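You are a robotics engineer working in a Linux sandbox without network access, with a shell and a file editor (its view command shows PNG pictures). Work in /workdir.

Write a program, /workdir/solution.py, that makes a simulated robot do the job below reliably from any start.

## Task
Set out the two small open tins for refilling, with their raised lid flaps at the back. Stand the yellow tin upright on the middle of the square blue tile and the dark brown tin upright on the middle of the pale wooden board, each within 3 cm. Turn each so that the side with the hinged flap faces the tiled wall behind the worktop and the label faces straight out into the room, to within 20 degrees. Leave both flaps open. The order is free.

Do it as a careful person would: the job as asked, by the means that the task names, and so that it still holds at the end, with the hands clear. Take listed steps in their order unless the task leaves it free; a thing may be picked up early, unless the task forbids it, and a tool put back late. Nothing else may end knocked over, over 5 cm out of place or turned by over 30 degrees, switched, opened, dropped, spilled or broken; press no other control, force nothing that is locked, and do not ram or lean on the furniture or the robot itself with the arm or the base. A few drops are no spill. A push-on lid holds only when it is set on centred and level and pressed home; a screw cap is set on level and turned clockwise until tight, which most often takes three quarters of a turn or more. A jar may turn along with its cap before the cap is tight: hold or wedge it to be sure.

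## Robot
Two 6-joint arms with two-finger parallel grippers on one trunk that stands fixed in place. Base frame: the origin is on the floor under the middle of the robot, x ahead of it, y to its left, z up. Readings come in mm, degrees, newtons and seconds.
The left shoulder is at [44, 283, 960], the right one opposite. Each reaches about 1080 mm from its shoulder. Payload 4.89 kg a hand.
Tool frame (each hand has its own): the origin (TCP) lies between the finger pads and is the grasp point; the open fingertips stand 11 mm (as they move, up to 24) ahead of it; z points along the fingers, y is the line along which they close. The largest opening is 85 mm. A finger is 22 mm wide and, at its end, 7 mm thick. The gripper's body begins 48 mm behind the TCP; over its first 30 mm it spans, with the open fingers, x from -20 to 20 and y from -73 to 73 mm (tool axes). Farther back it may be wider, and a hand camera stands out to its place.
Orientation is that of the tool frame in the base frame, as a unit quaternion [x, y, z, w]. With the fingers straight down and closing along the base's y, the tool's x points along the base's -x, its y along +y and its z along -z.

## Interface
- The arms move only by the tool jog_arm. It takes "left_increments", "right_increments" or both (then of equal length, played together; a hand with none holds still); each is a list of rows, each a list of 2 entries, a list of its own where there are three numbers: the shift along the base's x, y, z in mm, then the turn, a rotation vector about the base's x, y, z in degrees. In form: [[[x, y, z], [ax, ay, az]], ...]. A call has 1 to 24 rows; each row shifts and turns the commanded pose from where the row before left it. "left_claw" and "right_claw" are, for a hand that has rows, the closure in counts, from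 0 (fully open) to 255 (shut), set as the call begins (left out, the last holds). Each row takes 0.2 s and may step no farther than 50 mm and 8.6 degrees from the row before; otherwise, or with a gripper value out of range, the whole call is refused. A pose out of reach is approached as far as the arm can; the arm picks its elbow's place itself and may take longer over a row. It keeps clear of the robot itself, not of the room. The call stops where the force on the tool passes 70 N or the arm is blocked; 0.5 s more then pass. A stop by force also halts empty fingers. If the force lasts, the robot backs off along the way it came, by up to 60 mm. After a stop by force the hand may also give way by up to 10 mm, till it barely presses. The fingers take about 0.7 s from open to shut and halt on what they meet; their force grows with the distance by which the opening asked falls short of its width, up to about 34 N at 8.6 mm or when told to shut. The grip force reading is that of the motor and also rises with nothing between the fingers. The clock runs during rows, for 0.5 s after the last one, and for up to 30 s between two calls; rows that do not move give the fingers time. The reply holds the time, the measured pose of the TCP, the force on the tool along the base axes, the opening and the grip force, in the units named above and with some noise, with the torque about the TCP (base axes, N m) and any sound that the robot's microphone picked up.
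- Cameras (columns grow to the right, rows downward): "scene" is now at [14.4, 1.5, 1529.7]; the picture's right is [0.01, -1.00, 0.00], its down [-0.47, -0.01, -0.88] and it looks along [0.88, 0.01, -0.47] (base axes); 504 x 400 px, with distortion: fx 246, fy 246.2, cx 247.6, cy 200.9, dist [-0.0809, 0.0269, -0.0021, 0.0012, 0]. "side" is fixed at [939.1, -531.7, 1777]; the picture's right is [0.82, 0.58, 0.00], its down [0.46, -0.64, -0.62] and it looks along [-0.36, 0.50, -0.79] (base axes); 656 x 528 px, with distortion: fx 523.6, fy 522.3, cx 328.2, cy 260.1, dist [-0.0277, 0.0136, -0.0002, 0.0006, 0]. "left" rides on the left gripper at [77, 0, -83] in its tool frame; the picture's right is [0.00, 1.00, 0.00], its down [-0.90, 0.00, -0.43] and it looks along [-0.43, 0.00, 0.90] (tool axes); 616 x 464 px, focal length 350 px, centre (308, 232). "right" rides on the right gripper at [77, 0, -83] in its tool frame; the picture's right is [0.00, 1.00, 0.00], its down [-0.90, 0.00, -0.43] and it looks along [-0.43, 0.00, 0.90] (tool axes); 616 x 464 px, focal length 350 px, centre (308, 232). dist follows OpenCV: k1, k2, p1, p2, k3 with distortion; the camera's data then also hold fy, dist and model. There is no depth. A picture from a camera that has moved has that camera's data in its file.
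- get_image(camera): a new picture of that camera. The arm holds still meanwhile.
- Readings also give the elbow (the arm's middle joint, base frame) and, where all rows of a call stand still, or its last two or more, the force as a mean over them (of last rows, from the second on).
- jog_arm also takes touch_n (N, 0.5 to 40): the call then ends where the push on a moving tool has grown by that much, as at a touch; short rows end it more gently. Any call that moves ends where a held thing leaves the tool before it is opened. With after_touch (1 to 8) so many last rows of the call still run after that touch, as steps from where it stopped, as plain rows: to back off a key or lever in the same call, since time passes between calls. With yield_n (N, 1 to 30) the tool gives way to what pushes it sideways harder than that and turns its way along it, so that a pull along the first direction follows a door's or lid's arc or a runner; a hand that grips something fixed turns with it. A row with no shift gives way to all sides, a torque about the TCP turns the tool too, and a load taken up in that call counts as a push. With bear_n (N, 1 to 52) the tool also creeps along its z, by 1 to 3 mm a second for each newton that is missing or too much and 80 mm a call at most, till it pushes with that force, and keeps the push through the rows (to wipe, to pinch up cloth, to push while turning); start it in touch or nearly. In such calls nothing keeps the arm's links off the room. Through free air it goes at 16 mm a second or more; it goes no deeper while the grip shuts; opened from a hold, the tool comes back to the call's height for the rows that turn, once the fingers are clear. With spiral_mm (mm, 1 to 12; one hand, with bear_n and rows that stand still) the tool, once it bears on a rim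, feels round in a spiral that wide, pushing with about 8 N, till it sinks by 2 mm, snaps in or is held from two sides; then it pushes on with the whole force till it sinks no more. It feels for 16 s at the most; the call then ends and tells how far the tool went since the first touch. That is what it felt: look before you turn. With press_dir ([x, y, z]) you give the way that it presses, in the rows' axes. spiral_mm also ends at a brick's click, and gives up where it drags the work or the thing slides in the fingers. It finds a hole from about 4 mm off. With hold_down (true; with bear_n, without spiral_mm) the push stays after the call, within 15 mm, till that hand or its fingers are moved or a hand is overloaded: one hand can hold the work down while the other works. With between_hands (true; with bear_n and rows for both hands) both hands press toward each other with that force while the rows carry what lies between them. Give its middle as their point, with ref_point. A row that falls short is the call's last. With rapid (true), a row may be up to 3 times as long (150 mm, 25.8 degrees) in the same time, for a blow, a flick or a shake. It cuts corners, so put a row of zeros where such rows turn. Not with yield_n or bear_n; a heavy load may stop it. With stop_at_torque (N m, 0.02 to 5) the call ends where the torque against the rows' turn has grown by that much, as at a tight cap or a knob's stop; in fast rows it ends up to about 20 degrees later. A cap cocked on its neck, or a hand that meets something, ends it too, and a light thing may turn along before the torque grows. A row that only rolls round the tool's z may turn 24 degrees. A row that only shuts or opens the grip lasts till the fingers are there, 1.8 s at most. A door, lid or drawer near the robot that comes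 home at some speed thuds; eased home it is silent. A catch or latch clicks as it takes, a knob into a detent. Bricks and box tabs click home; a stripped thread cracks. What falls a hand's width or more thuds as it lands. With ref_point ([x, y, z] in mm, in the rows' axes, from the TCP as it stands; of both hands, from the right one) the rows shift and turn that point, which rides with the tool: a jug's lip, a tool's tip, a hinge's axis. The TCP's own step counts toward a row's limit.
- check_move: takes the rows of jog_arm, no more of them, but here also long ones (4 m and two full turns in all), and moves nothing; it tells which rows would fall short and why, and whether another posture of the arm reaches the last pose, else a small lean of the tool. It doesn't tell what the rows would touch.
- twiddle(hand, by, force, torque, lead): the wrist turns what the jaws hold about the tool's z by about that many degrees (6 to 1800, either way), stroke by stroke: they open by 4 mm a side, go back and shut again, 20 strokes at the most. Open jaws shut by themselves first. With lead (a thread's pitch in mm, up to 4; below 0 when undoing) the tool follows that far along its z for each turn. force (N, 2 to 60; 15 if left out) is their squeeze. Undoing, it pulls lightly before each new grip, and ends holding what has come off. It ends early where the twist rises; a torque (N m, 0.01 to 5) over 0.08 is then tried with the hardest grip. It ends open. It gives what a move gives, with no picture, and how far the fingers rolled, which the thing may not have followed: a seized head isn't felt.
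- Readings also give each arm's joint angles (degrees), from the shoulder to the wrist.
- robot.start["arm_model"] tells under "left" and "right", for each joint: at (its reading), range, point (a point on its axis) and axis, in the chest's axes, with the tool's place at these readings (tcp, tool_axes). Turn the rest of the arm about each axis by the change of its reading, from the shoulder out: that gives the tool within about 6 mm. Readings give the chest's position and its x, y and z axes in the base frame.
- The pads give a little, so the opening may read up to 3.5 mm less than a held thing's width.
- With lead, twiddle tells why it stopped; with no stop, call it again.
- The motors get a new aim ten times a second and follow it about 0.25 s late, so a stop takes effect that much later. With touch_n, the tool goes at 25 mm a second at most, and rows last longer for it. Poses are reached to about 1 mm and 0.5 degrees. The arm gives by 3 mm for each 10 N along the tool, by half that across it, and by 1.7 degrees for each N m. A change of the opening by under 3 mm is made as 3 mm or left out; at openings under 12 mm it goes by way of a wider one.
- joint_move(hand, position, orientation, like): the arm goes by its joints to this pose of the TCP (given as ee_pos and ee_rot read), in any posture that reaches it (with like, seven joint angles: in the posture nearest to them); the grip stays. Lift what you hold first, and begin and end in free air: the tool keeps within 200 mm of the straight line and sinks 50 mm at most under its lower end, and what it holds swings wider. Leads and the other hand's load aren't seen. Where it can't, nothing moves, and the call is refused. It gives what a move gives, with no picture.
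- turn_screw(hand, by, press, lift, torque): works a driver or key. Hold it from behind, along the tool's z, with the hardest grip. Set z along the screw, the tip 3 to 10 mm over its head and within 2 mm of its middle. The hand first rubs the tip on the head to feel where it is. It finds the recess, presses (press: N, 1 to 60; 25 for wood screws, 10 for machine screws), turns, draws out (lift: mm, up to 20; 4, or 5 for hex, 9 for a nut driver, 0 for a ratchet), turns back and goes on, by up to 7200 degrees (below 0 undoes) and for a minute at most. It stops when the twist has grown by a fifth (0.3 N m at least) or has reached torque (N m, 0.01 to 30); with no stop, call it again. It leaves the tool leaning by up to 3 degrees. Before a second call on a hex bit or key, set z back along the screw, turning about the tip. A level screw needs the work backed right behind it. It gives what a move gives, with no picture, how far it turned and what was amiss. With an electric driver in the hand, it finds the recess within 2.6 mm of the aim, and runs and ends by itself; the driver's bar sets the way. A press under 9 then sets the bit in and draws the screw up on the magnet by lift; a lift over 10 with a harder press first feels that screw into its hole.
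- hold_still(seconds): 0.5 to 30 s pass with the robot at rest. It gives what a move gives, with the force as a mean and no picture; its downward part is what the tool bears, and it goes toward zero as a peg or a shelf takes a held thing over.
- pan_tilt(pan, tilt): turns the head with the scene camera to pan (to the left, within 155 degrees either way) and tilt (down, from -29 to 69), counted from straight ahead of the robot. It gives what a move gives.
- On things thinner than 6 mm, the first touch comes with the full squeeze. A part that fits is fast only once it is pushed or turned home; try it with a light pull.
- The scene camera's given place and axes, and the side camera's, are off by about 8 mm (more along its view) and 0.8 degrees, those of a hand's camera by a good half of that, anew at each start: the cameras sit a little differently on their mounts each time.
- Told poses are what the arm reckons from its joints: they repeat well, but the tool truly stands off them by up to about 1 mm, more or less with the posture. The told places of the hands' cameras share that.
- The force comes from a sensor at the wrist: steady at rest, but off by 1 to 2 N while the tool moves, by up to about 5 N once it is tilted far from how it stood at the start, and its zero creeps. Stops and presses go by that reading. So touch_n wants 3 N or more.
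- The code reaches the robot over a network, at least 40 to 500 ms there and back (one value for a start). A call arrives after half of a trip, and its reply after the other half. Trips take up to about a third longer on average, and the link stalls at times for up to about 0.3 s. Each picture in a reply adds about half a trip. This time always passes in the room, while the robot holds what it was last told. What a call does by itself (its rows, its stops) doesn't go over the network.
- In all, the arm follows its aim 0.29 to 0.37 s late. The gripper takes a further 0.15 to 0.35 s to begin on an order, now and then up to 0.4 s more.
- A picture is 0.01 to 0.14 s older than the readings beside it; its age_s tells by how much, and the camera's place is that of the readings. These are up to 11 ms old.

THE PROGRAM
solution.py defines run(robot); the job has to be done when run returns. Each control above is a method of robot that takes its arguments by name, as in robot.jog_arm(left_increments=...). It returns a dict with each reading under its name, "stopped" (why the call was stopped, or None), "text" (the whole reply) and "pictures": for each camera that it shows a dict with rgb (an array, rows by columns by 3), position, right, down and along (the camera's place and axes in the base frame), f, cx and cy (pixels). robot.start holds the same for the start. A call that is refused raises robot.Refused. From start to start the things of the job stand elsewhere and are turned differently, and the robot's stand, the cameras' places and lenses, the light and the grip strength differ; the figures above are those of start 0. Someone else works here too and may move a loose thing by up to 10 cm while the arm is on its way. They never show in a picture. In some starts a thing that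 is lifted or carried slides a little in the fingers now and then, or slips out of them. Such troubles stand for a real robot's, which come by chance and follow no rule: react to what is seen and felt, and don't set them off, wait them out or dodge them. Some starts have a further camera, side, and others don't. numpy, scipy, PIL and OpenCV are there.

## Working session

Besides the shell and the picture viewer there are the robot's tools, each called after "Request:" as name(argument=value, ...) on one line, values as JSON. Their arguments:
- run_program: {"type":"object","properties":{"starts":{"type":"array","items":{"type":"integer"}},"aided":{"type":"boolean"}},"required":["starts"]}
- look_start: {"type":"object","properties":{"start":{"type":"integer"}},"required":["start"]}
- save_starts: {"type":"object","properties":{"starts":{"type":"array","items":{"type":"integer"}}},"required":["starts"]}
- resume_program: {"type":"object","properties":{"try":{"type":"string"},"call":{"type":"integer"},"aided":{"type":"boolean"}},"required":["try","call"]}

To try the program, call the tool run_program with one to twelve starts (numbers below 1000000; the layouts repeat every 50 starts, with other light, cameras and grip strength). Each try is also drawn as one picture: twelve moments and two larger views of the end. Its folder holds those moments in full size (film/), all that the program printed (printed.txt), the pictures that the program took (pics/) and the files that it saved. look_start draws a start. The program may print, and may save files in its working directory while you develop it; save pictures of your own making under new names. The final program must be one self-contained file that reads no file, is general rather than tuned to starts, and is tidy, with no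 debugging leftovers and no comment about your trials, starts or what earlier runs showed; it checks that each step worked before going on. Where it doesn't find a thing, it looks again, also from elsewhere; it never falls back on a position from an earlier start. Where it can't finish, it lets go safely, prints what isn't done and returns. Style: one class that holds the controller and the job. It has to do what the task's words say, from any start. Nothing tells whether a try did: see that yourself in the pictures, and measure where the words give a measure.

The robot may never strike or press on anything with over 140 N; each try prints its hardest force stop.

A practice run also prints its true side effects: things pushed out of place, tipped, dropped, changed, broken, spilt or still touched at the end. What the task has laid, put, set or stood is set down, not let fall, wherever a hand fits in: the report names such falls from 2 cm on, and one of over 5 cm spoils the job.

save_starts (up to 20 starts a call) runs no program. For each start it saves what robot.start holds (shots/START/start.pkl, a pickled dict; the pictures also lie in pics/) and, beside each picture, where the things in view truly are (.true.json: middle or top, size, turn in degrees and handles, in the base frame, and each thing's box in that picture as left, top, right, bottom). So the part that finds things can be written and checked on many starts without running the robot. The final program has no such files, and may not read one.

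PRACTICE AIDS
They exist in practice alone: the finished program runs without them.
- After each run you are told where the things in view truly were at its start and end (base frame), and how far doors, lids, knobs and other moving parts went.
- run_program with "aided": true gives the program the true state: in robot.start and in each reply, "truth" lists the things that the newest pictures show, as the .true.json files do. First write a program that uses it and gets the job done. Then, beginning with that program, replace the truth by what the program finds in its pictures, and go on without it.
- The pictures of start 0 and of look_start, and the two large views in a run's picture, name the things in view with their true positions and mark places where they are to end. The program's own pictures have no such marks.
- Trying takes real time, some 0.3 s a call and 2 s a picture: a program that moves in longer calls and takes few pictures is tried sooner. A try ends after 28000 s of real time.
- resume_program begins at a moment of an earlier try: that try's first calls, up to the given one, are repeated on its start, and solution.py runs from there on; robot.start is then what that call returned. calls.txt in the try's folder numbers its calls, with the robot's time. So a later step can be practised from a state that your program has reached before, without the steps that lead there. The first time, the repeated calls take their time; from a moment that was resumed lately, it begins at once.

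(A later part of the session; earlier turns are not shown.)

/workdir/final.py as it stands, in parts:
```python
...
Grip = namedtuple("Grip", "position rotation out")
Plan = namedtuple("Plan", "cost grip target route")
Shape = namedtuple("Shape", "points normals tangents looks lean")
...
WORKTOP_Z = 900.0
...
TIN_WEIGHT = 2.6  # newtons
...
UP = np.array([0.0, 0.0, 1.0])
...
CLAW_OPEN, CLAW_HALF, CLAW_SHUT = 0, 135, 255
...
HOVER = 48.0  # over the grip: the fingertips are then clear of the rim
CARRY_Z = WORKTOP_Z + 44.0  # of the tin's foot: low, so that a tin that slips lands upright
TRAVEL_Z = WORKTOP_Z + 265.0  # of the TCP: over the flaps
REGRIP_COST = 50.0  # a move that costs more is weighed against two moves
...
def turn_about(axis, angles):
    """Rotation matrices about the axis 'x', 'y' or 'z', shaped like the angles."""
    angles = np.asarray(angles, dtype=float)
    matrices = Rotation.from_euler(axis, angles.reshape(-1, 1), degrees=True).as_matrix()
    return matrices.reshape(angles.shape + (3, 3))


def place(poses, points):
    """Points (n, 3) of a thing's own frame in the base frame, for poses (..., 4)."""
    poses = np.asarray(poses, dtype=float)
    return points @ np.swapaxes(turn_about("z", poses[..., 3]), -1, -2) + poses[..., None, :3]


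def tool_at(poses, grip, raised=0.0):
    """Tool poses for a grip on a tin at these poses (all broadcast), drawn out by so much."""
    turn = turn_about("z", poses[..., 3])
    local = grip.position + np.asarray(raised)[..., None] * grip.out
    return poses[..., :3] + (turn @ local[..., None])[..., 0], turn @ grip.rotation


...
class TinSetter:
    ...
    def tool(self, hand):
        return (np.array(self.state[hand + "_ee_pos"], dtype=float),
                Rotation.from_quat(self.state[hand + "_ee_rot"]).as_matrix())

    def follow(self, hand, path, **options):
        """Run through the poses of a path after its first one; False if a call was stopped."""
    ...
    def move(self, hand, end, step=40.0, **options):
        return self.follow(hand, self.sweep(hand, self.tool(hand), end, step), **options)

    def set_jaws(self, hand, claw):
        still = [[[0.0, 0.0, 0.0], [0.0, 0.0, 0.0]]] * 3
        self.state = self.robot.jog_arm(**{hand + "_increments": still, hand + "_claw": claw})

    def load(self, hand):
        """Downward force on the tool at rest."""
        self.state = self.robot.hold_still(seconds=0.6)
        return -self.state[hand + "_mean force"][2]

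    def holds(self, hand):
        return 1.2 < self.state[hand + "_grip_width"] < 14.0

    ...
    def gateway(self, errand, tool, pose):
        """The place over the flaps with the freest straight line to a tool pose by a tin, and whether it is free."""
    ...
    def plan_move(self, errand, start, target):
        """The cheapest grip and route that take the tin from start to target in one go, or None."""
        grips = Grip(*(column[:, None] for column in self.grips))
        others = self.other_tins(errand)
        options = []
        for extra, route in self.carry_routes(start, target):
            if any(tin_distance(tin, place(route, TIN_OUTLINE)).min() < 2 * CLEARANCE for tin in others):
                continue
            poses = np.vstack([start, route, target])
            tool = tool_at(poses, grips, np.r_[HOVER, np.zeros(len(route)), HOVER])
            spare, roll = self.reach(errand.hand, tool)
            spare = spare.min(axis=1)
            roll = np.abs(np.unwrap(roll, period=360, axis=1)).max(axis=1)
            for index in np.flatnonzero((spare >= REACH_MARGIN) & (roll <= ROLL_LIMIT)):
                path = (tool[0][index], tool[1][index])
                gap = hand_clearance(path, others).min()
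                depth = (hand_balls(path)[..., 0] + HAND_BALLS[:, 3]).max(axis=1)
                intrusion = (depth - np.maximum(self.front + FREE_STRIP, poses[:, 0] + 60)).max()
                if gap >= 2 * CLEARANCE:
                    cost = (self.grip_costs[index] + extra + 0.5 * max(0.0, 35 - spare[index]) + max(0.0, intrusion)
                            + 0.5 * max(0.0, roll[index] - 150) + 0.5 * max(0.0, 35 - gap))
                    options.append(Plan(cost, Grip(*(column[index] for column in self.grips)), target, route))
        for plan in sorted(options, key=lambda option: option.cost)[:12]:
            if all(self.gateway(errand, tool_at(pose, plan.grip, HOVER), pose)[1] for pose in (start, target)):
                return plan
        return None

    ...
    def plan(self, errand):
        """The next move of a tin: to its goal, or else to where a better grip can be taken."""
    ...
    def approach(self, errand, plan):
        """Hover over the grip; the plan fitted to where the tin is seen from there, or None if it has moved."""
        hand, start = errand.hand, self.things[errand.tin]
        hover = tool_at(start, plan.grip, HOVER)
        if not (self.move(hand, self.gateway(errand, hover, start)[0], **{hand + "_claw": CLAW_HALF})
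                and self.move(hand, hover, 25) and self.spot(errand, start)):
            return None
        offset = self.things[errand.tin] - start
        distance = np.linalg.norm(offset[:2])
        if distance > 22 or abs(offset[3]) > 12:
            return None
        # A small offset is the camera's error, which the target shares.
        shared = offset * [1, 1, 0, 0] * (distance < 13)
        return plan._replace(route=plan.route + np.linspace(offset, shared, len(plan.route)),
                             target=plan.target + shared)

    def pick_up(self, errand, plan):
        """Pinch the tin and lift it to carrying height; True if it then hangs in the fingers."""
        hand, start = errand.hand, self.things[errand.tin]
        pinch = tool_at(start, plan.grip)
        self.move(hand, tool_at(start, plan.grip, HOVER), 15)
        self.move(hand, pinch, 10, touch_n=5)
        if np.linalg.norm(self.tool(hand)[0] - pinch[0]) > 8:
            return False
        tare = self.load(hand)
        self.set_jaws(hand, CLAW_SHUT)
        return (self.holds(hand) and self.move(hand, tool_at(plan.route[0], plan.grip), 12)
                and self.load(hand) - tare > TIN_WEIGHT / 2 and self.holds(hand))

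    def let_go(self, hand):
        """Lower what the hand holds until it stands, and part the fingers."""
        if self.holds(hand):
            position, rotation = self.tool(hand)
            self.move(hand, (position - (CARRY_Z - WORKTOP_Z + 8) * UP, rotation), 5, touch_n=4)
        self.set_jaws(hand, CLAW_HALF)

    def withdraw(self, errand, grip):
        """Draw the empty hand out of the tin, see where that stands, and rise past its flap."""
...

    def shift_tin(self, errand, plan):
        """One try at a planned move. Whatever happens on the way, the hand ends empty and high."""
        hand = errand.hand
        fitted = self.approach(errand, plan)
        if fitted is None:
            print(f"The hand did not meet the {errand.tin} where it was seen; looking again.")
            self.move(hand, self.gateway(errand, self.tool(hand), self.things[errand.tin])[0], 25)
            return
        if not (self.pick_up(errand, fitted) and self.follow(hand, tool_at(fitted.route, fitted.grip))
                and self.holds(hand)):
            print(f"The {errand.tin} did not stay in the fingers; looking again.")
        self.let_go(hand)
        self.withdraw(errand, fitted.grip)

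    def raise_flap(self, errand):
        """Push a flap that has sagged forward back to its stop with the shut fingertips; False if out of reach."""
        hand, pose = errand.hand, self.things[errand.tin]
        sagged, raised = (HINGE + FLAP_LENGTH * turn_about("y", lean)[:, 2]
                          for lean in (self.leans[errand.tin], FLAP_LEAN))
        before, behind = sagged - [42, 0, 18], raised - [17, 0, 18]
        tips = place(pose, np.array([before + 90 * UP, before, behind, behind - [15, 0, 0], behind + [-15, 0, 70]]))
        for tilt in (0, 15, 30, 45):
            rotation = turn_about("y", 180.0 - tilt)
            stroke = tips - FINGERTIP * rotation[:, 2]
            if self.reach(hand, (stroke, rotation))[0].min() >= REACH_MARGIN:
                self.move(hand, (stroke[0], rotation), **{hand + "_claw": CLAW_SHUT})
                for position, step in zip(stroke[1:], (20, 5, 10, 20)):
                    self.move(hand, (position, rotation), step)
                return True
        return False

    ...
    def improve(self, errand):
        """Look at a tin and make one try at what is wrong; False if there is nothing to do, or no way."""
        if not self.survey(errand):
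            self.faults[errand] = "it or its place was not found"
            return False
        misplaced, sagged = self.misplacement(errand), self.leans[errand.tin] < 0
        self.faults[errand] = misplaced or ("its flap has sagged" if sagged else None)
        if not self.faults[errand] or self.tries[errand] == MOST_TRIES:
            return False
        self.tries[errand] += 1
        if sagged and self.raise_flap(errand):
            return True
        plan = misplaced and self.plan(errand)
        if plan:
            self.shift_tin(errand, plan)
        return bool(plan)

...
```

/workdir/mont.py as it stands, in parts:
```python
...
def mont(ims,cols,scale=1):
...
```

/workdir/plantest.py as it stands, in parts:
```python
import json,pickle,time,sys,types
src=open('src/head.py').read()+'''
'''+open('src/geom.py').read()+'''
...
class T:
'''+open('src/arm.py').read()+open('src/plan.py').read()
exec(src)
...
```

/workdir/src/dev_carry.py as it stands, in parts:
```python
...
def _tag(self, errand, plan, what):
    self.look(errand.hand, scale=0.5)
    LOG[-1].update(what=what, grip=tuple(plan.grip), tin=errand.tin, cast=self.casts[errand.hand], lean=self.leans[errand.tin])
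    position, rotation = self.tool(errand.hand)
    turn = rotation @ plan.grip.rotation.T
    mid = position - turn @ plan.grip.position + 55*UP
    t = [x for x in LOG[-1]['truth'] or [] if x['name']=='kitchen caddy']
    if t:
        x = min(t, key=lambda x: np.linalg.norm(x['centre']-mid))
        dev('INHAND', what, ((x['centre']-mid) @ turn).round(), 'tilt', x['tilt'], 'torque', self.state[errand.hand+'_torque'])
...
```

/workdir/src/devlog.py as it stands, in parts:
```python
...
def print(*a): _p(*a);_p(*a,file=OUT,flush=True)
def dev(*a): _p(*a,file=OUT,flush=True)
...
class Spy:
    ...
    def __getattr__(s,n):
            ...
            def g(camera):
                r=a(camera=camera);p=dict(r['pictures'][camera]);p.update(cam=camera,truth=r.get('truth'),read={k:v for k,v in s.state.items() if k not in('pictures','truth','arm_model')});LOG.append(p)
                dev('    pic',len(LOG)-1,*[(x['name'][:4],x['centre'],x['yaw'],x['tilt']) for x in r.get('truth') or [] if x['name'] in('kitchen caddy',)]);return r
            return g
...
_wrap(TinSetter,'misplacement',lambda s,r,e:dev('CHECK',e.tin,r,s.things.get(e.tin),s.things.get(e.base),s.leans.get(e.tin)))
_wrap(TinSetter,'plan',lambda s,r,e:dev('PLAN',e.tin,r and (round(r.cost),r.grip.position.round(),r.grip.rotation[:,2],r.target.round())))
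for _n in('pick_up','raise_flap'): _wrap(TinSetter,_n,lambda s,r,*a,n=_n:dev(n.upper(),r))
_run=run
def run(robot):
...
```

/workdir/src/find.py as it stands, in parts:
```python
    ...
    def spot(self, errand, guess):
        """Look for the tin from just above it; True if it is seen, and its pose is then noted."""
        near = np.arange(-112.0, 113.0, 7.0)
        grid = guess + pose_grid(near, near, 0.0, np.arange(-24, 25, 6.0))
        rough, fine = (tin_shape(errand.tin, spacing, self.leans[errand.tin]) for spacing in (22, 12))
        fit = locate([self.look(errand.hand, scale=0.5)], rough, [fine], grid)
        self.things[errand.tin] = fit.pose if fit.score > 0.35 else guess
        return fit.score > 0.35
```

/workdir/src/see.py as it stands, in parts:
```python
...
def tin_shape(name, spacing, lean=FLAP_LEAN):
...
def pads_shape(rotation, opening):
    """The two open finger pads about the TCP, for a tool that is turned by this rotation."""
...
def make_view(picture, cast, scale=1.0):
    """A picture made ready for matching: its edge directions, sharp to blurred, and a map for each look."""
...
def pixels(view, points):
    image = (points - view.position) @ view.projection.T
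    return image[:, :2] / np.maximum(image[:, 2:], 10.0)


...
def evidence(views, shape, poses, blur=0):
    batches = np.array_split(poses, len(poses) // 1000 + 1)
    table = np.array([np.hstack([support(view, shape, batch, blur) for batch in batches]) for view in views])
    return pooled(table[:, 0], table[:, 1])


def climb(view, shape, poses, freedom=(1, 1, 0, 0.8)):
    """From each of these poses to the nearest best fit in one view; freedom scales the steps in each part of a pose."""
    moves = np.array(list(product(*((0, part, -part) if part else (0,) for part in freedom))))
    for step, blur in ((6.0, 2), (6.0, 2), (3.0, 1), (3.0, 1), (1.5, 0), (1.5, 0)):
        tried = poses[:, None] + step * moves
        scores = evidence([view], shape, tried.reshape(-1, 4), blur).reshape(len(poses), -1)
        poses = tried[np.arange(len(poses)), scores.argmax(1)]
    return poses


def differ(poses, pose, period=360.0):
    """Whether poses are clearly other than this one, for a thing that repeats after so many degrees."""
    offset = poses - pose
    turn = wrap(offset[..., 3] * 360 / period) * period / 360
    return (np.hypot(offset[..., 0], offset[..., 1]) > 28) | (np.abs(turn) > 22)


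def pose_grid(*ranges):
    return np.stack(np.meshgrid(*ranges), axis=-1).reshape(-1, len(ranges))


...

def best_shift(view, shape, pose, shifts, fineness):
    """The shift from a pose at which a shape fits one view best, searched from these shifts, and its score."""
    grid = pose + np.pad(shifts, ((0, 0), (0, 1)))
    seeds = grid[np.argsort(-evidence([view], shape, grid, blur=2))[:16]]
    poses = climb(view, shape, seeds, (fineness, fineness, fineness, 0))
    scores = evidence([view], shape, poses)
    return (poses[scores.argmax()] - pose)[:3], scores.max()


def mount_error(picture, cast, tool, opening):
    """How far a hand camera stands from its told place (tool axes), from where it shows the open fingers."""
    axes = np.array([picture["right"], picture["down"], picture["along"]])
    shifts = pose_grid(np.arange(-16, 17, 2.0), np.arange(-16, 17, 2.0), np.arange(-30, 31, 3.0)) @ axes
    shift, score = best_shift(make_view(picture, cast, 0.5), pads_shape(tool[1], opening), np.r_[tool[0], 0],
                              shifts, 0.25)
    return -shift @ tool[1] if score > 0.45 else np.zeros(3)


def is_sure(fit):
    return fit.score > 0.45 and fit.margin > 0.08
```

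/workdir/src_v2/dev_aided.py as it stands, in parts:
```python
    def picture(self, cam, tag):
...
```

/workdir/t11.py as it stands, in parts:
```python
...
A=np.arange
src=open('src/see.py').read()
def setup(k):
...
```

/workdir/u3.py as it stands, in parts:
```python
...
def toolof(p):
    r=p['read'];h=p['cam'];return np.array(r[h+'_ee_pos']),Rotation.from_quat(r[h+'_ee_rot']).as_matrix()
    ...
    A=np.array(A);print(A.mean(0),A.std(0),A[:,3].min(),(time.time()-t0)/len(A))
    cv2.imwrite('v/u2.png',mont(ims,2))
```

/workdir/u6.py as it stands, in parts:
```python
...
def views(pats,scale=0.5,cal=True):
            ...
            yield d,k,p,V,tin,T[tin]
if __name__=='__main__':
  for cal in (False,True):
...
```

```bash
cd /workdir && cat > u7.py <<'E'
from u6 import *
def inhand(p,V):
    t,R=toolof(p);g=Grip(*p['grip']);turn=R@g.rotation.T
    pose=np.r_[t-turn@g.position,np.degrees(np.arctan2(turn[1,0],turn[0,0]))]
    v=V();sh=tin_shape(p['tin'],12,p['lean'])
    s,sc=best_shift(v,sh,pose,pose_grid(np.arange(-12,13,4.),np.arange(-12,13,4.),np.arange(-48,9,4.)),0.5)
    return pose,turn,s,sc,v,sh
if __name__=='__main__':
  O=[];ims=[]
  for d,k,L,p,V in views(sys.argv[1:]):
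    if not p.get('what'): continue
    pose,turn,s,sc,v,sh=inhand(p,V)
    T=[x for x in p['truth'] or [] if x['name']=='kitchen caddy' and np.linalg.norm(x['centre']-pose[:3])<120]
    tr=(T[0]['centre']-pose[:3]-55*UP) if T else np.full(3,np.nan)
    O.append((abs(s[2]-tr[2]),sc))
    if not abs(s[2]-tr[2])<4 or sc<.45 or tr[2]<-10:
        print(d,k,p['what'],p['tin'],np.round(p['grip'][0]),np.round(p['grip'][1][:,2],1),'est',s@turn,'true',tr@turn,T and T[0]['tilt'],'%.2f'%sc)
        im=np.uint8(255*(np.ascontiguousarray(p['rgb'][...,::-1])/255.)**.7);n=len(sh.tangents);ps=pose+np.r_[s,0]
        pts=place(ps,sh.points[:n]);ok=((v.position-pts)*(sh.normals[:n]@turn_about('z',ps[3]).T)).sum(1)>0
        for u in pixels(v,pts[ok])*2: cv2.circle(im,tuple(np.int32(u)),3,(0,0,255),-1)
        cv2.putText(im,f'{d} {k}',(5,25),0,.9,(0,255,0),2);ims.append(im)
  O=np.array(O);print(len(O),np.round(np.nanpercentile(O,[0,10,50,90,100],axis=0),2).T.tolist())
  cv2.imwrite('v/u2.png',mont(ims[:30],5,.42))
E
python u7.py 011
```

```text
011_start1 8 pinch yellow tin [  6. -52.  98.] [ 0.3  0.  -1. ] est [-3.6 -1.7  1.2] true [nan nan nan] [] 0.60
011_start1 9 lift yellow tin [  6. -52.  98.] [ 0.3  0.  -1. ] est [-3.6 -1.2  0.5] true [nan nan nan] [] 0.60
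011_start1 12 carry yellow tin [  6. -52.  98.] [ 0.3  0.  -1. ] est [  1.6  -1.6 -27.3] true [nan nan nan] [] 0.53
011_start1 13 carry yellow tin [  6. -52.  98.] [ 0.3  0.  -1. ] est [  1.8  -1.2 -26. ] true [nan nan nan] [] 0.51
011_start1 20 pinch brown tin [-44.   0.  98.] [-0.  -0.3 -1. ] est [  1.6   9.4 -21. ] true [0.6 6.7 0.3] 0 0.54
011_start1 25 pinch brown tin [-44.   0.  98.] [-0.  -0.3 -1. ] est [  3.5   6.8 -23. ] true [0.9 6.1 0.2] 0 0.55
011_start1 30 pinch brown tin [-44.   0.  98.] [-0.  -0.3 -1. ] est [  4.3   7.5 -21.5] true [0.6 6.  0.1] 0 0.54
011_start1 31 lift brown tin [-44.   0.  98.] [-0.  -0.3 -1. ] est [  4.3   7.6 -20. ] true [ 0.5  6.  -0.6] 0 0.55
011_start1 32 carry brown tin [-44.   0.  98.] [-0.  -0.3 -1. ] est [  2.8   9.4 -28. ] true [-0.2  4.3 -5.8] 2 0.52
011_start1 33 carry brown tin [-44.   0.  98.] [-0.  -0.3 -1. ] est [ -0.3  12.3 -30.7] true [-0.2  3.9 -6.6] 2 0.53
011_start1 34 carry brown tin [-44.   0.  98.] [-0.  -0.3 -1. ] est [  2.7  12.1 -40.8] true [-0.5  3.8 -6.5] 2 0.57
011_start1 35 carry brown tin [-44.   0.  98.] [-0.  -0.3 -1. ] est [  1.5   6.  -45.7] true [ -1.6   3.  -11.8] 4 0.53
011_start13 10 carry yellow tin [  6. -52.  98.] [ 0.5  0.  -0.9] est [5.  4.5 0.7] true [nan nan nan] [] 0.53
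011_start13 11 carry yellow tin [  6. -52.  98.] [ 0.5  0.  -0.9] est [5.5 4.2 1. ] true [nan nan nan] [] 0.53
011_start13 58 lift brown tin [ 6. 52. 98.] [ 0.3  0.  -1. ] est [-3.4  0.1  2.5] true [-2.4  0.3 -1.6] 1 0.47
011_start13 61 carry brown tin [ 6. 52. 98.] [ 0.3  0.  -1. ] est [-2.  -0.3  1.3] true [-2.4  0.3 -0.8] 1 0.45
011_start16 6 lift yellow tin [ 6. 52. 98.] [ 0.4  0.  -0.9] est [ -5.8   2.  -26. ] true [ -4.5   1.8 -28.4] 2 0.67
011_start16 7 carry yellow tin [ 6. 52. 98.] [ 0.4  0.  -0.9] est [ -4.7   1.3 -26.5] true [ -4.1   1.1 -28.9] 2 0.63
011_start16 8 carry yellow tin [ 6. 52. 98.] [ 0.4  0.  -0.9] est [ -4.7   0.9 -28.3] true [ -4.3   1.7 -29.3] 2 0.68
011_start16 9 carry yellow tin [ 6. 52. 98.] [ 0.4  0.  -0.9] est [ -4.2   0.4 -29.7] true [nan nan nan] [] 0.65
011_start16 16 pinch brown tin [-44.   0.  98.] [-0.  -0.1 -1. ] est [ -2.1  -0.4 -13. ] true [-0.3 -2.1 -0.5] 0 0.51
011_start16 17 lift brown tin [-44.   0.  98.] [-0.  -0.1 -1. ] est [ -0.6   0.3 -14.3] true [-0.2 -2.5 -0.7] 1 0.50
011_start16 18 carry brown tin [-44.   0.  98.] [-0.  -0.1 -1. ] est [ -1.3   0.4 -24.5] true [-0.6 -2.6 -0.8] 0 0.48
011_start16 19 carry brown tin [-44.   0.  98.] [-0.  -0.1 -1. ] est [ -0.3   2.9 -38.3] true [ 0.1 -3.3 -5.4] 1 0.56
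011_start16 20 carry brown tin [-44.   0.  98.] [-0.  -0.1 -1. ] est [  4.4   2.7 -34.8] true [-1.2 -2.6 -5.9] 0 0.55
011_start16 21 carry brown tin [-44.   0.  98.] [-0.  -0.1 -1. ] est [  6.3   2.8 -36.2] true [-0.6 -3.5 -5.8] 1 0.55
011_start16 22 carry brown tin [-44.   0.  98.] [-0.  -0.1 -1. ] est [  2.    3.2 -43.5] true [ -1.   -3.1 -12.6] 0 0.54
011_start16 23 carry brown tin [-44.   0.  98.] [-0.  -0.1 -1. ] est [  2.    4.4 -45.2] true [ -1.4  -2.1 -12.2] 0 0.57
011_start16 28 pinch brown tin [-44.   0.  98.] [-0.  -0.3 -1. ] est [ -3.1 -22.4 -23.6] true [-0.8  3.4 -0.4] 0 0.49
011_start16 29 lift brown tin [-44.   0.  98.] [-0.  -0.3 -1. ] est [  1.  -4. -54.] true [ -0.5   8.3 -32.7] 0 0.56
011_start18 5 pinch yellow tin [ 67. -32. 186.] [-0.3  0.  -1. ] est [-4.3  4.9 -5.5] true [nan nan nan] [] 0.61
011_start18 6 lift yellow tin [ 67. -32. 186.] [-0.3  0.  -1. ] est [-2.1  4.1 -4.8] true [nan nan nan] [] 0.62
011_start18 7 carry yellow tin [ 67. -32. 186.] [-0.3  0.  -1. ] est [ 0.2  2.9 -4.5] true [nan nan nan] [] 0.61
011_start18 8 carry yellow tin [ 67. -32. 186.] [-0.3  0.  -1. ] est [-4.5 -1.7 -8.2] true [nan nan nan] [] 0.60
011_start18 9 carry yellow tin [ 67. -32. 186.] [-0.3  0.  -1. ] est [ -6.6   0.  -12.8] true [-0.5 -6.2 -4.6] 3 0.58
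011_start18 10 carry yellow tin [ 67. -32. 186.] [-0.3  0.  -1. ] est [ -8.4  -1.5 -17.2] true [-0.7 -5.7 -3.6] 3 0.57
011_start18 18 carry yellow tin [-44.   0.  98.] [ 0.  0. -1.] est [ -2.4  11.9 -25.2] true [-1.  -0.4  0.4] 0 0.61
011_start18 28 carry brown tin [-44.   0.  98.] [ 0.  0. -1.] est [-4.4 -1.2 -9.2] true [-0.7  6.4 -1. ] 0 0.56
011_start18 29 carry brown tin [-44.   0.  98.] [ 0.  0. -1.] est [  2.3  -7.9 -31. ] true [-1.1  6.2 -0.8] 0 0.55
011_start18 30 carry brown tin [-44.   0.  98.] [ 0.  0. -1.] est [ -2.9  -4.4 -26.5] true [ 0.   6.4 -4.3] 1 0.55
011_start22 5 pinch yellow tin [ 67.  32. 186.] [-0.3  0.  -1. ] est [ -4.3  -7.2 -39.5] true [nan nan nan] [] 0.49
011_start22 6 lift yellow tin [ 67.  32. 186.] [-0.3  0.  -1. ] est [ -2.   -0.5 -34.7] true [nan nan nan] [] 0.56
011_start22 7 carry yellow tin [ 67.  32. 186.] [-0.3  0.  -1. ] est [ -2.8   2.8 -39.3] true [nan nan nan] [] 0.59
011_start22 8 carry yellow tin [ 67.  32. 186.] [-0.3  0.  -1. ] est [-16.4  14.9 -41.4] true [ -3.2  18.2 -11.6] 10 0.54
011_start22 13 pinch yellow tin [-44.   0.  98.] [ 0.  0. -1.] est [ 1.  -5.6  1.3] true [-0.2 -5.8  0.5] 0 0.43
011_start22 14 lift yellow tin [-44.   0.  98.] [ 0.  0. -1.] est [-0.9 -4.9  3.5] true [-1.8 -5.3 -0.8] 1 0.47
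011_start22 15 carry yellow tin [-44.   0.  98.] [ 0.  0. -1.] est [  2.1   6.  -32.5] true [-0.4 -5.1 -0.1] 1 0.54
011_start22 17 carry yellow tin [-44.   0.  98.] [ 0.  0. -1.] est [  4.6   7.4 -30. ] true [-0.9 -5.2 -0.1] 1 0.61
011_start22 18 carry yellow tin [-44.   0.  98.] [ 0.  0. -1.] est [  5.5   7.1 -30.5] true [-0.5 -5.4 -0.3] 1 0.62
011_start22 28 pinch brown tin [-44.   0.  98.] [ 0.  0. -1.] est [  2.4 -13.6 -29. ] true [-1.  -1.6  0.2] 0 0.52
011_start22 29 lift brown tin [-44.   0.  98.] [ 0.  0. -1.] est [ 1.6 -6.5 -8. ] true [-0.7 -1.8 -0.1] 1 0.52
011_start22 31 carry brown tin [-44.   0.  98.] [ 0.  0. -1.] est [  3.1 -14.8 -28.2] true [-0.2 -1.4 -0.7] 1 0.53
011_start22 32 carry brown tin [-44.   0.  98.] [ 0.  0. -1.] est [  3.9 -11.2 -23.2] true [-0.7 -2.1  0. ] 0 0.55
011_start25 6 lift yellow tin [-44.   0.  98.] [ 0.   0.1 -1. ] est [-2.  -7.5  0.5] true [nan nan nan] [] 0.54
011_start25 7 carry yellow tin [-44.   0.  98.] [ 0.   0.1 -1. ] est [-0.1 -7.8  0.5] true [nan nan nan] [] 0.57
011_start25 12 carry yellow tin [-44.   0.  98.] [ 0.   0.1 -1. ] est [  4.8   8.8 -34.2] true [-1.1 -6.9 -4.1] 1 0.58
011_start25 21 carry yellow tin [  6. -52.  98.] [ 0.5  0.  -0.9] est [ -0.8  -0.8 -15. ] true [nan nan nan] [] 0.57
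011_start25 22 carry yellow tin [  6. -52.  98.] [ 0.5  0.  -0.9] est [ -0.5  -0.7 -14. ] true [nan nan nan] [] 0.59
011_start25 30 lift brown tin [-44.   0.  98.] [-0.  -0.3 -1. ] est [  6.2 -20.1 -22. ] true [-1.4  1.6 -0.6] 0 0.49
011_start25 31 carry brown tin [-44.   0.  98.] [-0.  -0.3 -1. ] est [  4.3 -20.  -22.4] true [0.  2.2 0.1] 1 0.48
011_start25 32 carry brown tin [-44.   0.  98.] [-0.  -0.3 -1. ] est [  6.  -16.9 -18.7] true [-1.2  1.3 -0.1] 0 0.47
011_start25 35 carry brown tin [-44.   0.  98.] [-0.  -0.3 -1. ] est [  8.2 -23.6 -28.1] true [-1.3  1.4 -0.6] 0 0.52
011_start3 5 pinch yellow tin [ 67. -32. 186.] [-0.3  0.  -1. ] est [-11.9   1.9 -10.4] true [nan nan nan] [] 0.62
011_start3 6 lift yellow tin [ 67. -32. 186.] [-0.3  0.  -1. ] est [-3.9 -1.2 -5.5] true [nan nan nan] [] 0.61
011_start3 7 carry yellow tin [ 67. -32. 186.] [-0.3  0.  -1. ] est [-2.4 -0.4 -3.5] true [nan nan nan] [] 0.60
011_start3 8 carry yellow tin [ 67. -32. 186.] [-0.3  0.  -1. ] est [-5.1 -0.2 -9. ] true [nan nan nan] [] 0.61
011_start3 9 carry yellow tin [ 67. -32. 186.] [-0.3  0.  -1. ] est [-10.3  -1.7 -14.3] true [nan nan nan] [] 0.62
011_start3 10 carry yellow tin [ 67. -32. 186.] [-0.3  0.  -1. ] est [-12.   -0.2 -14.5] true [nan nan nan] [] 0.61
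011_start3 15 pinch yellow tin [-44.   0.  98.] [ 0.  0. -1.] est [  3.6   6.  -25.7] true [-0.4 -4.  -0.1] 0 0.53
011_start3 16 lift yellow tin [-44.   0.  98.] [ 0.  0. -1.] est [  2.7   3.8 -21.8] true [-0.8 -4.3 -0.2] 0 0.54
011_start3 17 carry yellow tin [-44.   0.  98.] [ 0.  0. -1.] est [  3.4   8.9 -27.5] true [-1.  -3.9 -0.3] 0 0.52
011_start3 18 carry yellow tin [-44.   0.  98.] [ 0.  0. -1.] est [  5.   10.4 -31. ] true [-0.9 -2.9 -0.2] 0 0.56
011_start3 27 carry brown tin [-44.   0.  98.] [ 0.  0. -1.] est [ 0.  -1.5  1.8] true [-1.5 -0.8 -3. ] 1 0.52
011_start3 29 carry brown tin [-44.   0.  98.] [ 0.  0. -1.] est [  7.1  -8.6 -26.7] true [-0.3 -0.8 -3.4] 1 0.51
011_start3 30 carry brown tin [-44.   0.  98.] [ 0.  0. -1.] est [  3.8  -8.1 -24.5] true [-1.8 -1.1 -2.5] 0 0.52
011_start6 9 carry yellow tin [  6. -52.  98.] [ 0.5  0.  -0.9] est [ 3.7 -0.8 -2.3] true [nan nan nan] [] 0.55
011_start6 30 pinch brown tin [ 6. 52. 98.] [ 0.3  0.  -1. ] est [-6.6  3.   5.5] true [-3.   0.4  0.2] 0 0.46
011_start6 32 carry brown tin [ 6. 52. 98.] [ 0.3  0.  -1. ] est [-6.8  2.   4.5] true [-3.2  1.4 -0. ] 0 0.47
126 [[0.06, 0.51, 3.05, 30.16, 34.26], [0.43, 0.48, 0.55, 0.61, 0.68]]
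```

View /workdir/v/u2.png

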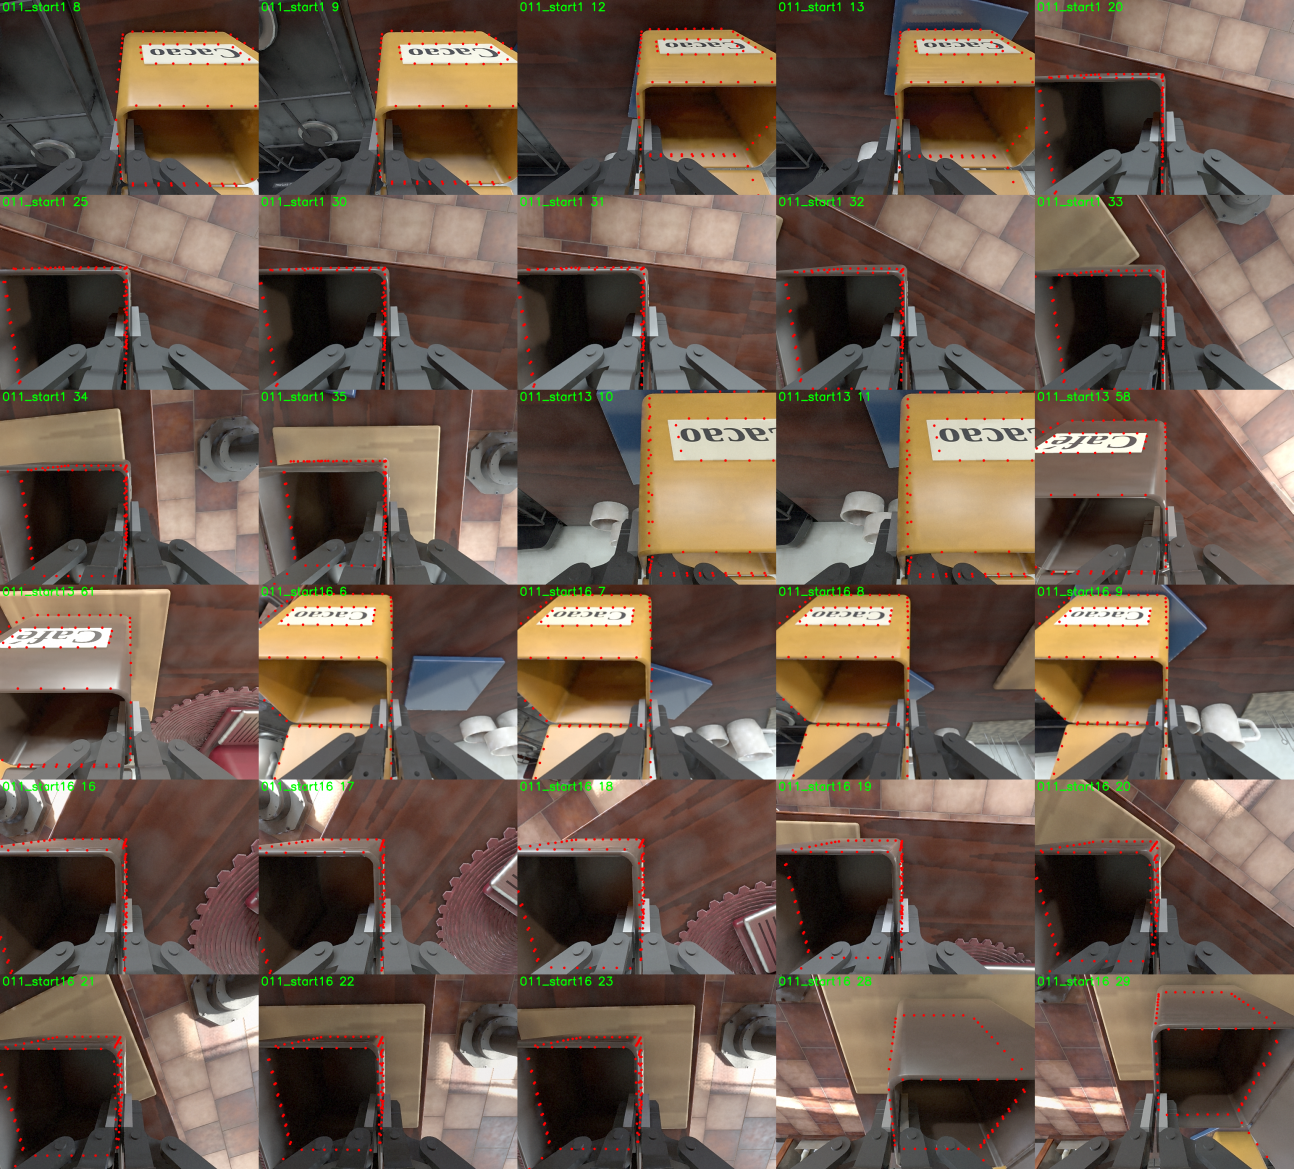

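```bash
cd /workdir && for s in 1 18; do grep -B12 -A14 "PICK_UP False" runs/009_start$s/dev.txt | grep -v "worktop\|pic " | cut -c1-190 | tail -23; echo; done
```

```text
      fit yellow tin 2 1 [ 983. -403.  900.   -8.] 15.0 s 0.91 m 0.91 w 0.91
CHECK yellow tin it stands 201 mm from the middle and is turned by 8 degrees [ 982.97 -403.27  900.     -7.79] [ 921.   -212.58  900.     79.39] 15.0
PLAN yellow tin (8, array([  6., -52.,  98.]), array([ 0.38,  0.  , -0.92]), array([ 921., -213.,  912.,    0.]))
    jog_arm right 4 {'right_claw': 135} t 32.4 [951.9, -453.9, 1164.3] F [0.3, 1.4, 0.2] w 40.0 
    jog_arm right 5 {} t 34.2 [981.8, -454.8, 1045.9] F [0.3, 1.8, -0.3] w 40.0 
      fit yellow tin 1 9801 [ 980. -403.  900.   -9.] 15.0 s 0.65 m 0.23 w 0.65
    jog_arm right 1 {} t 35.6 [978.1, -455.4, 1045.6] F [0.4, 1.4, -0.5] w 40.0 
    jog_arm right 5 {'touch_n': 5} t 38.3 [977.6, -454.5, 998.4] F [0.1, 1.9, 0.0] w 40.0 
    hold_still right 0 {'seconds': 0.6} t 39.6 [977.6, -454.5, 998.6] F [0.18, 1.61, 0.02] w 40.0 
    jog_arm right 3 {'right_claw': 255} t 41.6 [977.6, -454.6, 998.5] F [0.12, 1.67, 0.1] w 2.9 
    jog_arm right 4 {} t 43.4 [977.6, -454.7, 1042.1] F [0.2, 1.9, 0.1] w 0.0 STOP stopped in row 4 (right hand): the held thing left the tool; the commanded pose is now the measured one
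PICK_UP False
The yellow tin did not stay in the fingers; looking again.
    jog_arm right 3 {'right_claw': 135} t 45.4 [977.6, -454.7, 1042.1] F [0.08, 1.87, -0.22] w 40.0 
      fit yellow tin 1 9801 [ 982. -408.  900.   -2.] 15.0 s 0.66 m 0.31 w 0.66
    jog_arm right 6 {} t 47.8 [947.9, -453.4, 1164.1] F [0.4, 1.8, -0.8] w 40.0 
    jog_arm right 12 {'right_claw': 0} t 51.0 [579.1, -299.8, 1381.1] F [0.2, 0.9, -0.5] w 85.1 
      fit yellow tin 1 64350 [ 980. -405.  906.   -2.] 15.0 s 0.94 m 0.39 w 0.94
    jog_arm right 8 {} t 54.1 [850.4, -405.2, 1260.4] F [0.0, 1.5, -0.1] w 85.1 
      fit yellow tin 2 64350 [ 980. -406.  906.   -2.] 15.0 s 0.93 m 0.43 w 0.91
      fit tile 2 35100 [ 920. -212.  900.   79.] None s 1.00 m 0.47 w 0.94
      fit yellow tin 2 1 [ 986. -407.  900.   -2.] 15.0 s 0.93 m 0.93 w 0.92

--
      fit brown tin 2 1 [750. 304. 900. -11.] 15.0 s 0.86 m 0.86 w 0.83
CHECK brown tin it stands 285 mm from the middle and is turned by 11 degrees [749.82 303.82 900.   -10.66] [814.5  26.  900.    0. ] 15.0
PLAN brown tin (5, array([-44.,   0.,  98.]), array([ 0.,  0., -1.]), array([815.,  26., 912.,   0.]))
    jog_arm left 16 {'left_claw': 135} t 164.4 [707.1, 311.5, 1165.9] F [-0.8, 0.1, 0.3] w 40.8 
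    jog_arm left 5 {} t 166.2 [706.6, 312.2, 1045.4] F [-0.2, 0.6, -0.3] w 40.8 
      fit brown tin 1 9801 [743. 293. 900. -13.] 15.0 s 0.70 m 0.29 w 0.70
    jog_arm left 1 {} t 167.6 [700.2, 302.4, 1046.4] F [0.1, 0.1, -0.3] w 40.8 
    jog_arm left 5 {'touch_n': 5} t 170.3 [699.9, 303.7, 997.2] F [-0.4, -0.1, -0.1] w 40.8 
    hold_still left 0 {'seconds': 0.6} t 171.7 [699.9, 303.7, 997.2] F [-0.27, -0.06, -0.16] w 40.8 
    jog_arm left 3 {'left_claw': 255} t 173.7 [699.9, 303.7, 997.1] F [-0.5, 0.08, 0.05] w 2.8 
    jog_arm left 4 {} t 175.5 [699.8, 302.5, 1042.1] F [-0.1, 0.1, -0.3] w 0.0 STOP stopped in row 4 (left hand): the held thing left the tool; the commanded pose is now the measured one
PICK_UP False
The brown tin did not stay in the fingers; looking again.
    jog_arm left 3 {'left_claw': 135} t 177.5 [699.8, 302.4, 1042.3] F [-0.14, 0.21, -0.21] w 40.0 
      fit brown tin 1 9801 [744. 280. 900. -25.] 15.0 s 0.62 m 0.22 w 0.62
    jog_arm left 5 {} t 179.8 [699.5, 302.4, 1164.2] F [-0.1, 0.7, -0.5] w 40.0 
    jog_arm left 18 {'left_claw': 0} t 184.2 [581.4, 199.8, 1380.1] F [-0.6, 0.4, -1.1] w 85.2 
      fit brown tin 1 64350 [748. 292. 906. -25.] 15.0 s 0.81 m 0.27 w 0.81
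    jog_arm left 4 {} t 186.7 [617.0, 292.5, 1260.6] F [-0.9, 0.1, -0.4] w 85.2 
      fit brown tin 2 64350 [747. 292. 906. -25.] 15.0 s 0.84 m 0.31 w 0.81
      fit board 2 70200 [816.  26. 900.   0.] None s 1.09 m 0.30 w 1.08
      fit brown tin 2 1 [751. 293. 900. -25.] 15.0 s 0.84 m 0.84 w 0.81
```

```bash
cd /workdir && python - <<'E'
s=open('src/see.py').read()
a=s.index('def best_shift(');b=s.index('def is_sure(')
s=s[:a]+s[b:]+'''

def mount_error(picture, cast, tool, opening):
    """How far a hand camera stands from its told place (tool axes), from where it shows the open fingers."""
    view, shape = make_view(picture, cast, 0.5), pads_shape(tool[1], opening)
    axes = np.array([picture["right"], picture["down"], picture["along"]])
    shifts = pose_grid(np.arange(-16, 17, 2.0), np.arange(-16, 17, 2.0), np.arange(-30, 31, 3.0)) @ axes
    grid = np.pad(tool[0] + shifts, ((0, 0), (0, 1)))
    seeds = grid[np.argsort(-evidence([view], shape, grid, blur=2))[:16]]
    poses = climb(view, shape, seeds, freedom=(0.25, 0.25, 0.25, 0))
    scores = evidence([view], shape, poses)
    return (tool[0] - poses[scores.argmax(), :3]) @ tool[1] if scores.max() > 0.45 else np.zeros(3)
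'''
s=s.replace('''    """From each of these poses to the nearest best fit in one view; freedom scales the steps in each part of a pose."""''','''    """From each of these poses to the nearest best fit in one view; freedom scales the steps of a pose's parts."""''')
open('src/see.py','w').write(s)

h=open('src/head.py').read()
h=h.replace('''CARRY_Z = WORKTOP_Z + 44.0  # of the tin's foot: low, so that a tin that slips lands upright
''','''CARRY_Z = WORKTOP_Z + 58.0  # of the foot: a tin that slides to the fingertips clears a slab, one that drops lands flat
''')
open('src/head.py','w').write(h)

f=open('src/find.py').read()
f=f.replace('''        self.things[errand.tin] = fit.pose if fit.score > 0.35 else guess
        return fit.score > 0.35
''','''        seen = fit.score > (0.35 if differ(fit.pose, guess) else 0.2)
        self.things[errand.tin] = fit.pose if seen else guess
        return seen
''')
open('src/find.py','w').write(f)

j=open('src/job.py').read()
j=j.replace('''        distance = np.linalg.norm(offset[:2])
        if distance > 22 or abs(offset[3]) > 12:
            return None
        # A small offset is the camera's error, which the target shares.
        shared = offset * [1, 1, 0, 0] * (distance < 13)
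        return plan._replace(route=plan.route + np.linspace(offset, shared, len(plan.route)),
                             target=plan.target + shared)
''','''        if np.linalg.norm(offset[:2]) > 22 or abs(offset[3]) > 12:
            return None
        return plan.route + np.linspace(offset, 0.0, len(plan.route))
''').replace('''Hover over the grip; the plan fitted to where the tin is seen from there, or None if it has moved.''','''Hover over the grip; the route fitted to where the tin is seen from there, or None if it has moved.''')
a=j.index('    def pick_up(');b=j.index('    def let_go')
j=j[:a]+'''    def pick_up(self, errand, grip):
        """Pinch the tin and lift it to carrying height; True if its whole weight then hangs in the fingers."""
        hand, start = errand.hand, self.things[errand.tin]
        pinch = tool_at(start, grip)
        self.move(hand, tool_at(start, grip, HOVER), 15)
        self.move(hand, pinch, 10, touch_n=5)
        if np.linalg.norm(self.tool(hand)[0] - pinch[0]) > 8:
            return False
        tare = self.load(hand)
        self.set_jaws(hand, CLAW_SHUT)
        return (self.holds(hand) and self.move(hand, (pinch[0] + (CARRY_Z - start[2]) * UP, pinch[1]), 12)
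                and self.load(hand) - tare > 0.68 * TIN_WEIGHT and self.holds(hand))

'''+j[b:]
a=j.index('    def shift_tin(');b=j.index('    def raise_flap')
j=j[:a]+'''    def shift_tin(self, errand, plan):
        """One try at a planned move; True if it went through. Either way the hand ends empty and high."""
        hand = errand.hand
        route = self.approach(errand, plan)
        if route is None:
            print(f"The hand did not meet the {errand.tin} where it was seen; looking again.")
            self.move(hand, self.gateway(errand, self.tool(hand), self.things[errand.tin])[0], 25)
            return False
        carried = (self.pick_up(errand, plan.grip) and self.follow(hand, tool_at(route, plan.grip), touch_n=8)
                   and self.holds(hand))
        if not carried:
            print(f"The {errand.tin} did not arrive in the fingers; looking again.")
        self.let_go(hand)
        self.withdraw(errand, plan.grip)
        return carried

    def distrust(self, grip):
        """Make a grip that failed, and those like it, dearer, so that the same try is not repeated for ever."""
        alike = ((np.linalg.norm(self.grips.position - grip.position, axis=1) < 12)
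                 & ((self.grips.rotation * grip.rotation).sum(axis=(1, 2)) > 2.95))
        self.grip_costs += 4.0 * alike

'''+j[b:]
j=j.replace('''        if plan:
            self.shift_tin(errand, plan)
''','''        if plan and not self.shift_tin(errand, plan):
            self.distrust(plan.grip)
''')
open('src/job.py','w').write(j)

h=open('src/head.py').read()
h=h.replace('Plan = namedtuple("Plan", "cost grip target route")','Plan = namedtuple("Plan", "cost grip route")')
open('src/head.py','w').write(h)
p=open('src/plan.py').read()
p=p.replace("for column in self.grips)), target, route))","for column in self.grips)), route))")
open('src/plan.py','w').write(p)
d=open('src/devlog.py').read()
d=d.replace("r.target.round()","r.route[-1].round()").replace("if x['name'] in('kitchen caddy',)","if x['name']=='kitchen caddy'")
d=d.replace("_run=run","_mount=mount_error\ndef mount_error(*a):\n    r=_mount(*a);dev('      mount',r);return r\n_run=run")
open('src/devlog.py','w').write(d)
E
./mk.sh devlog; awk 'length>120' final.py
cat > res.py <<'E'
import sys,re,glob
for f in sorted(sum([glob.glob(f'runs/{r}_*/') for r in sys.argv[1:]],[])):
    print(f, open(f+'printed.txt').read()[-300:])
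E
cat runs/009_start0/printed.txt
```

```text
836 final.py
Done: the yellow tin stands on the tile.
Done: the brown tin stands on the board.
```

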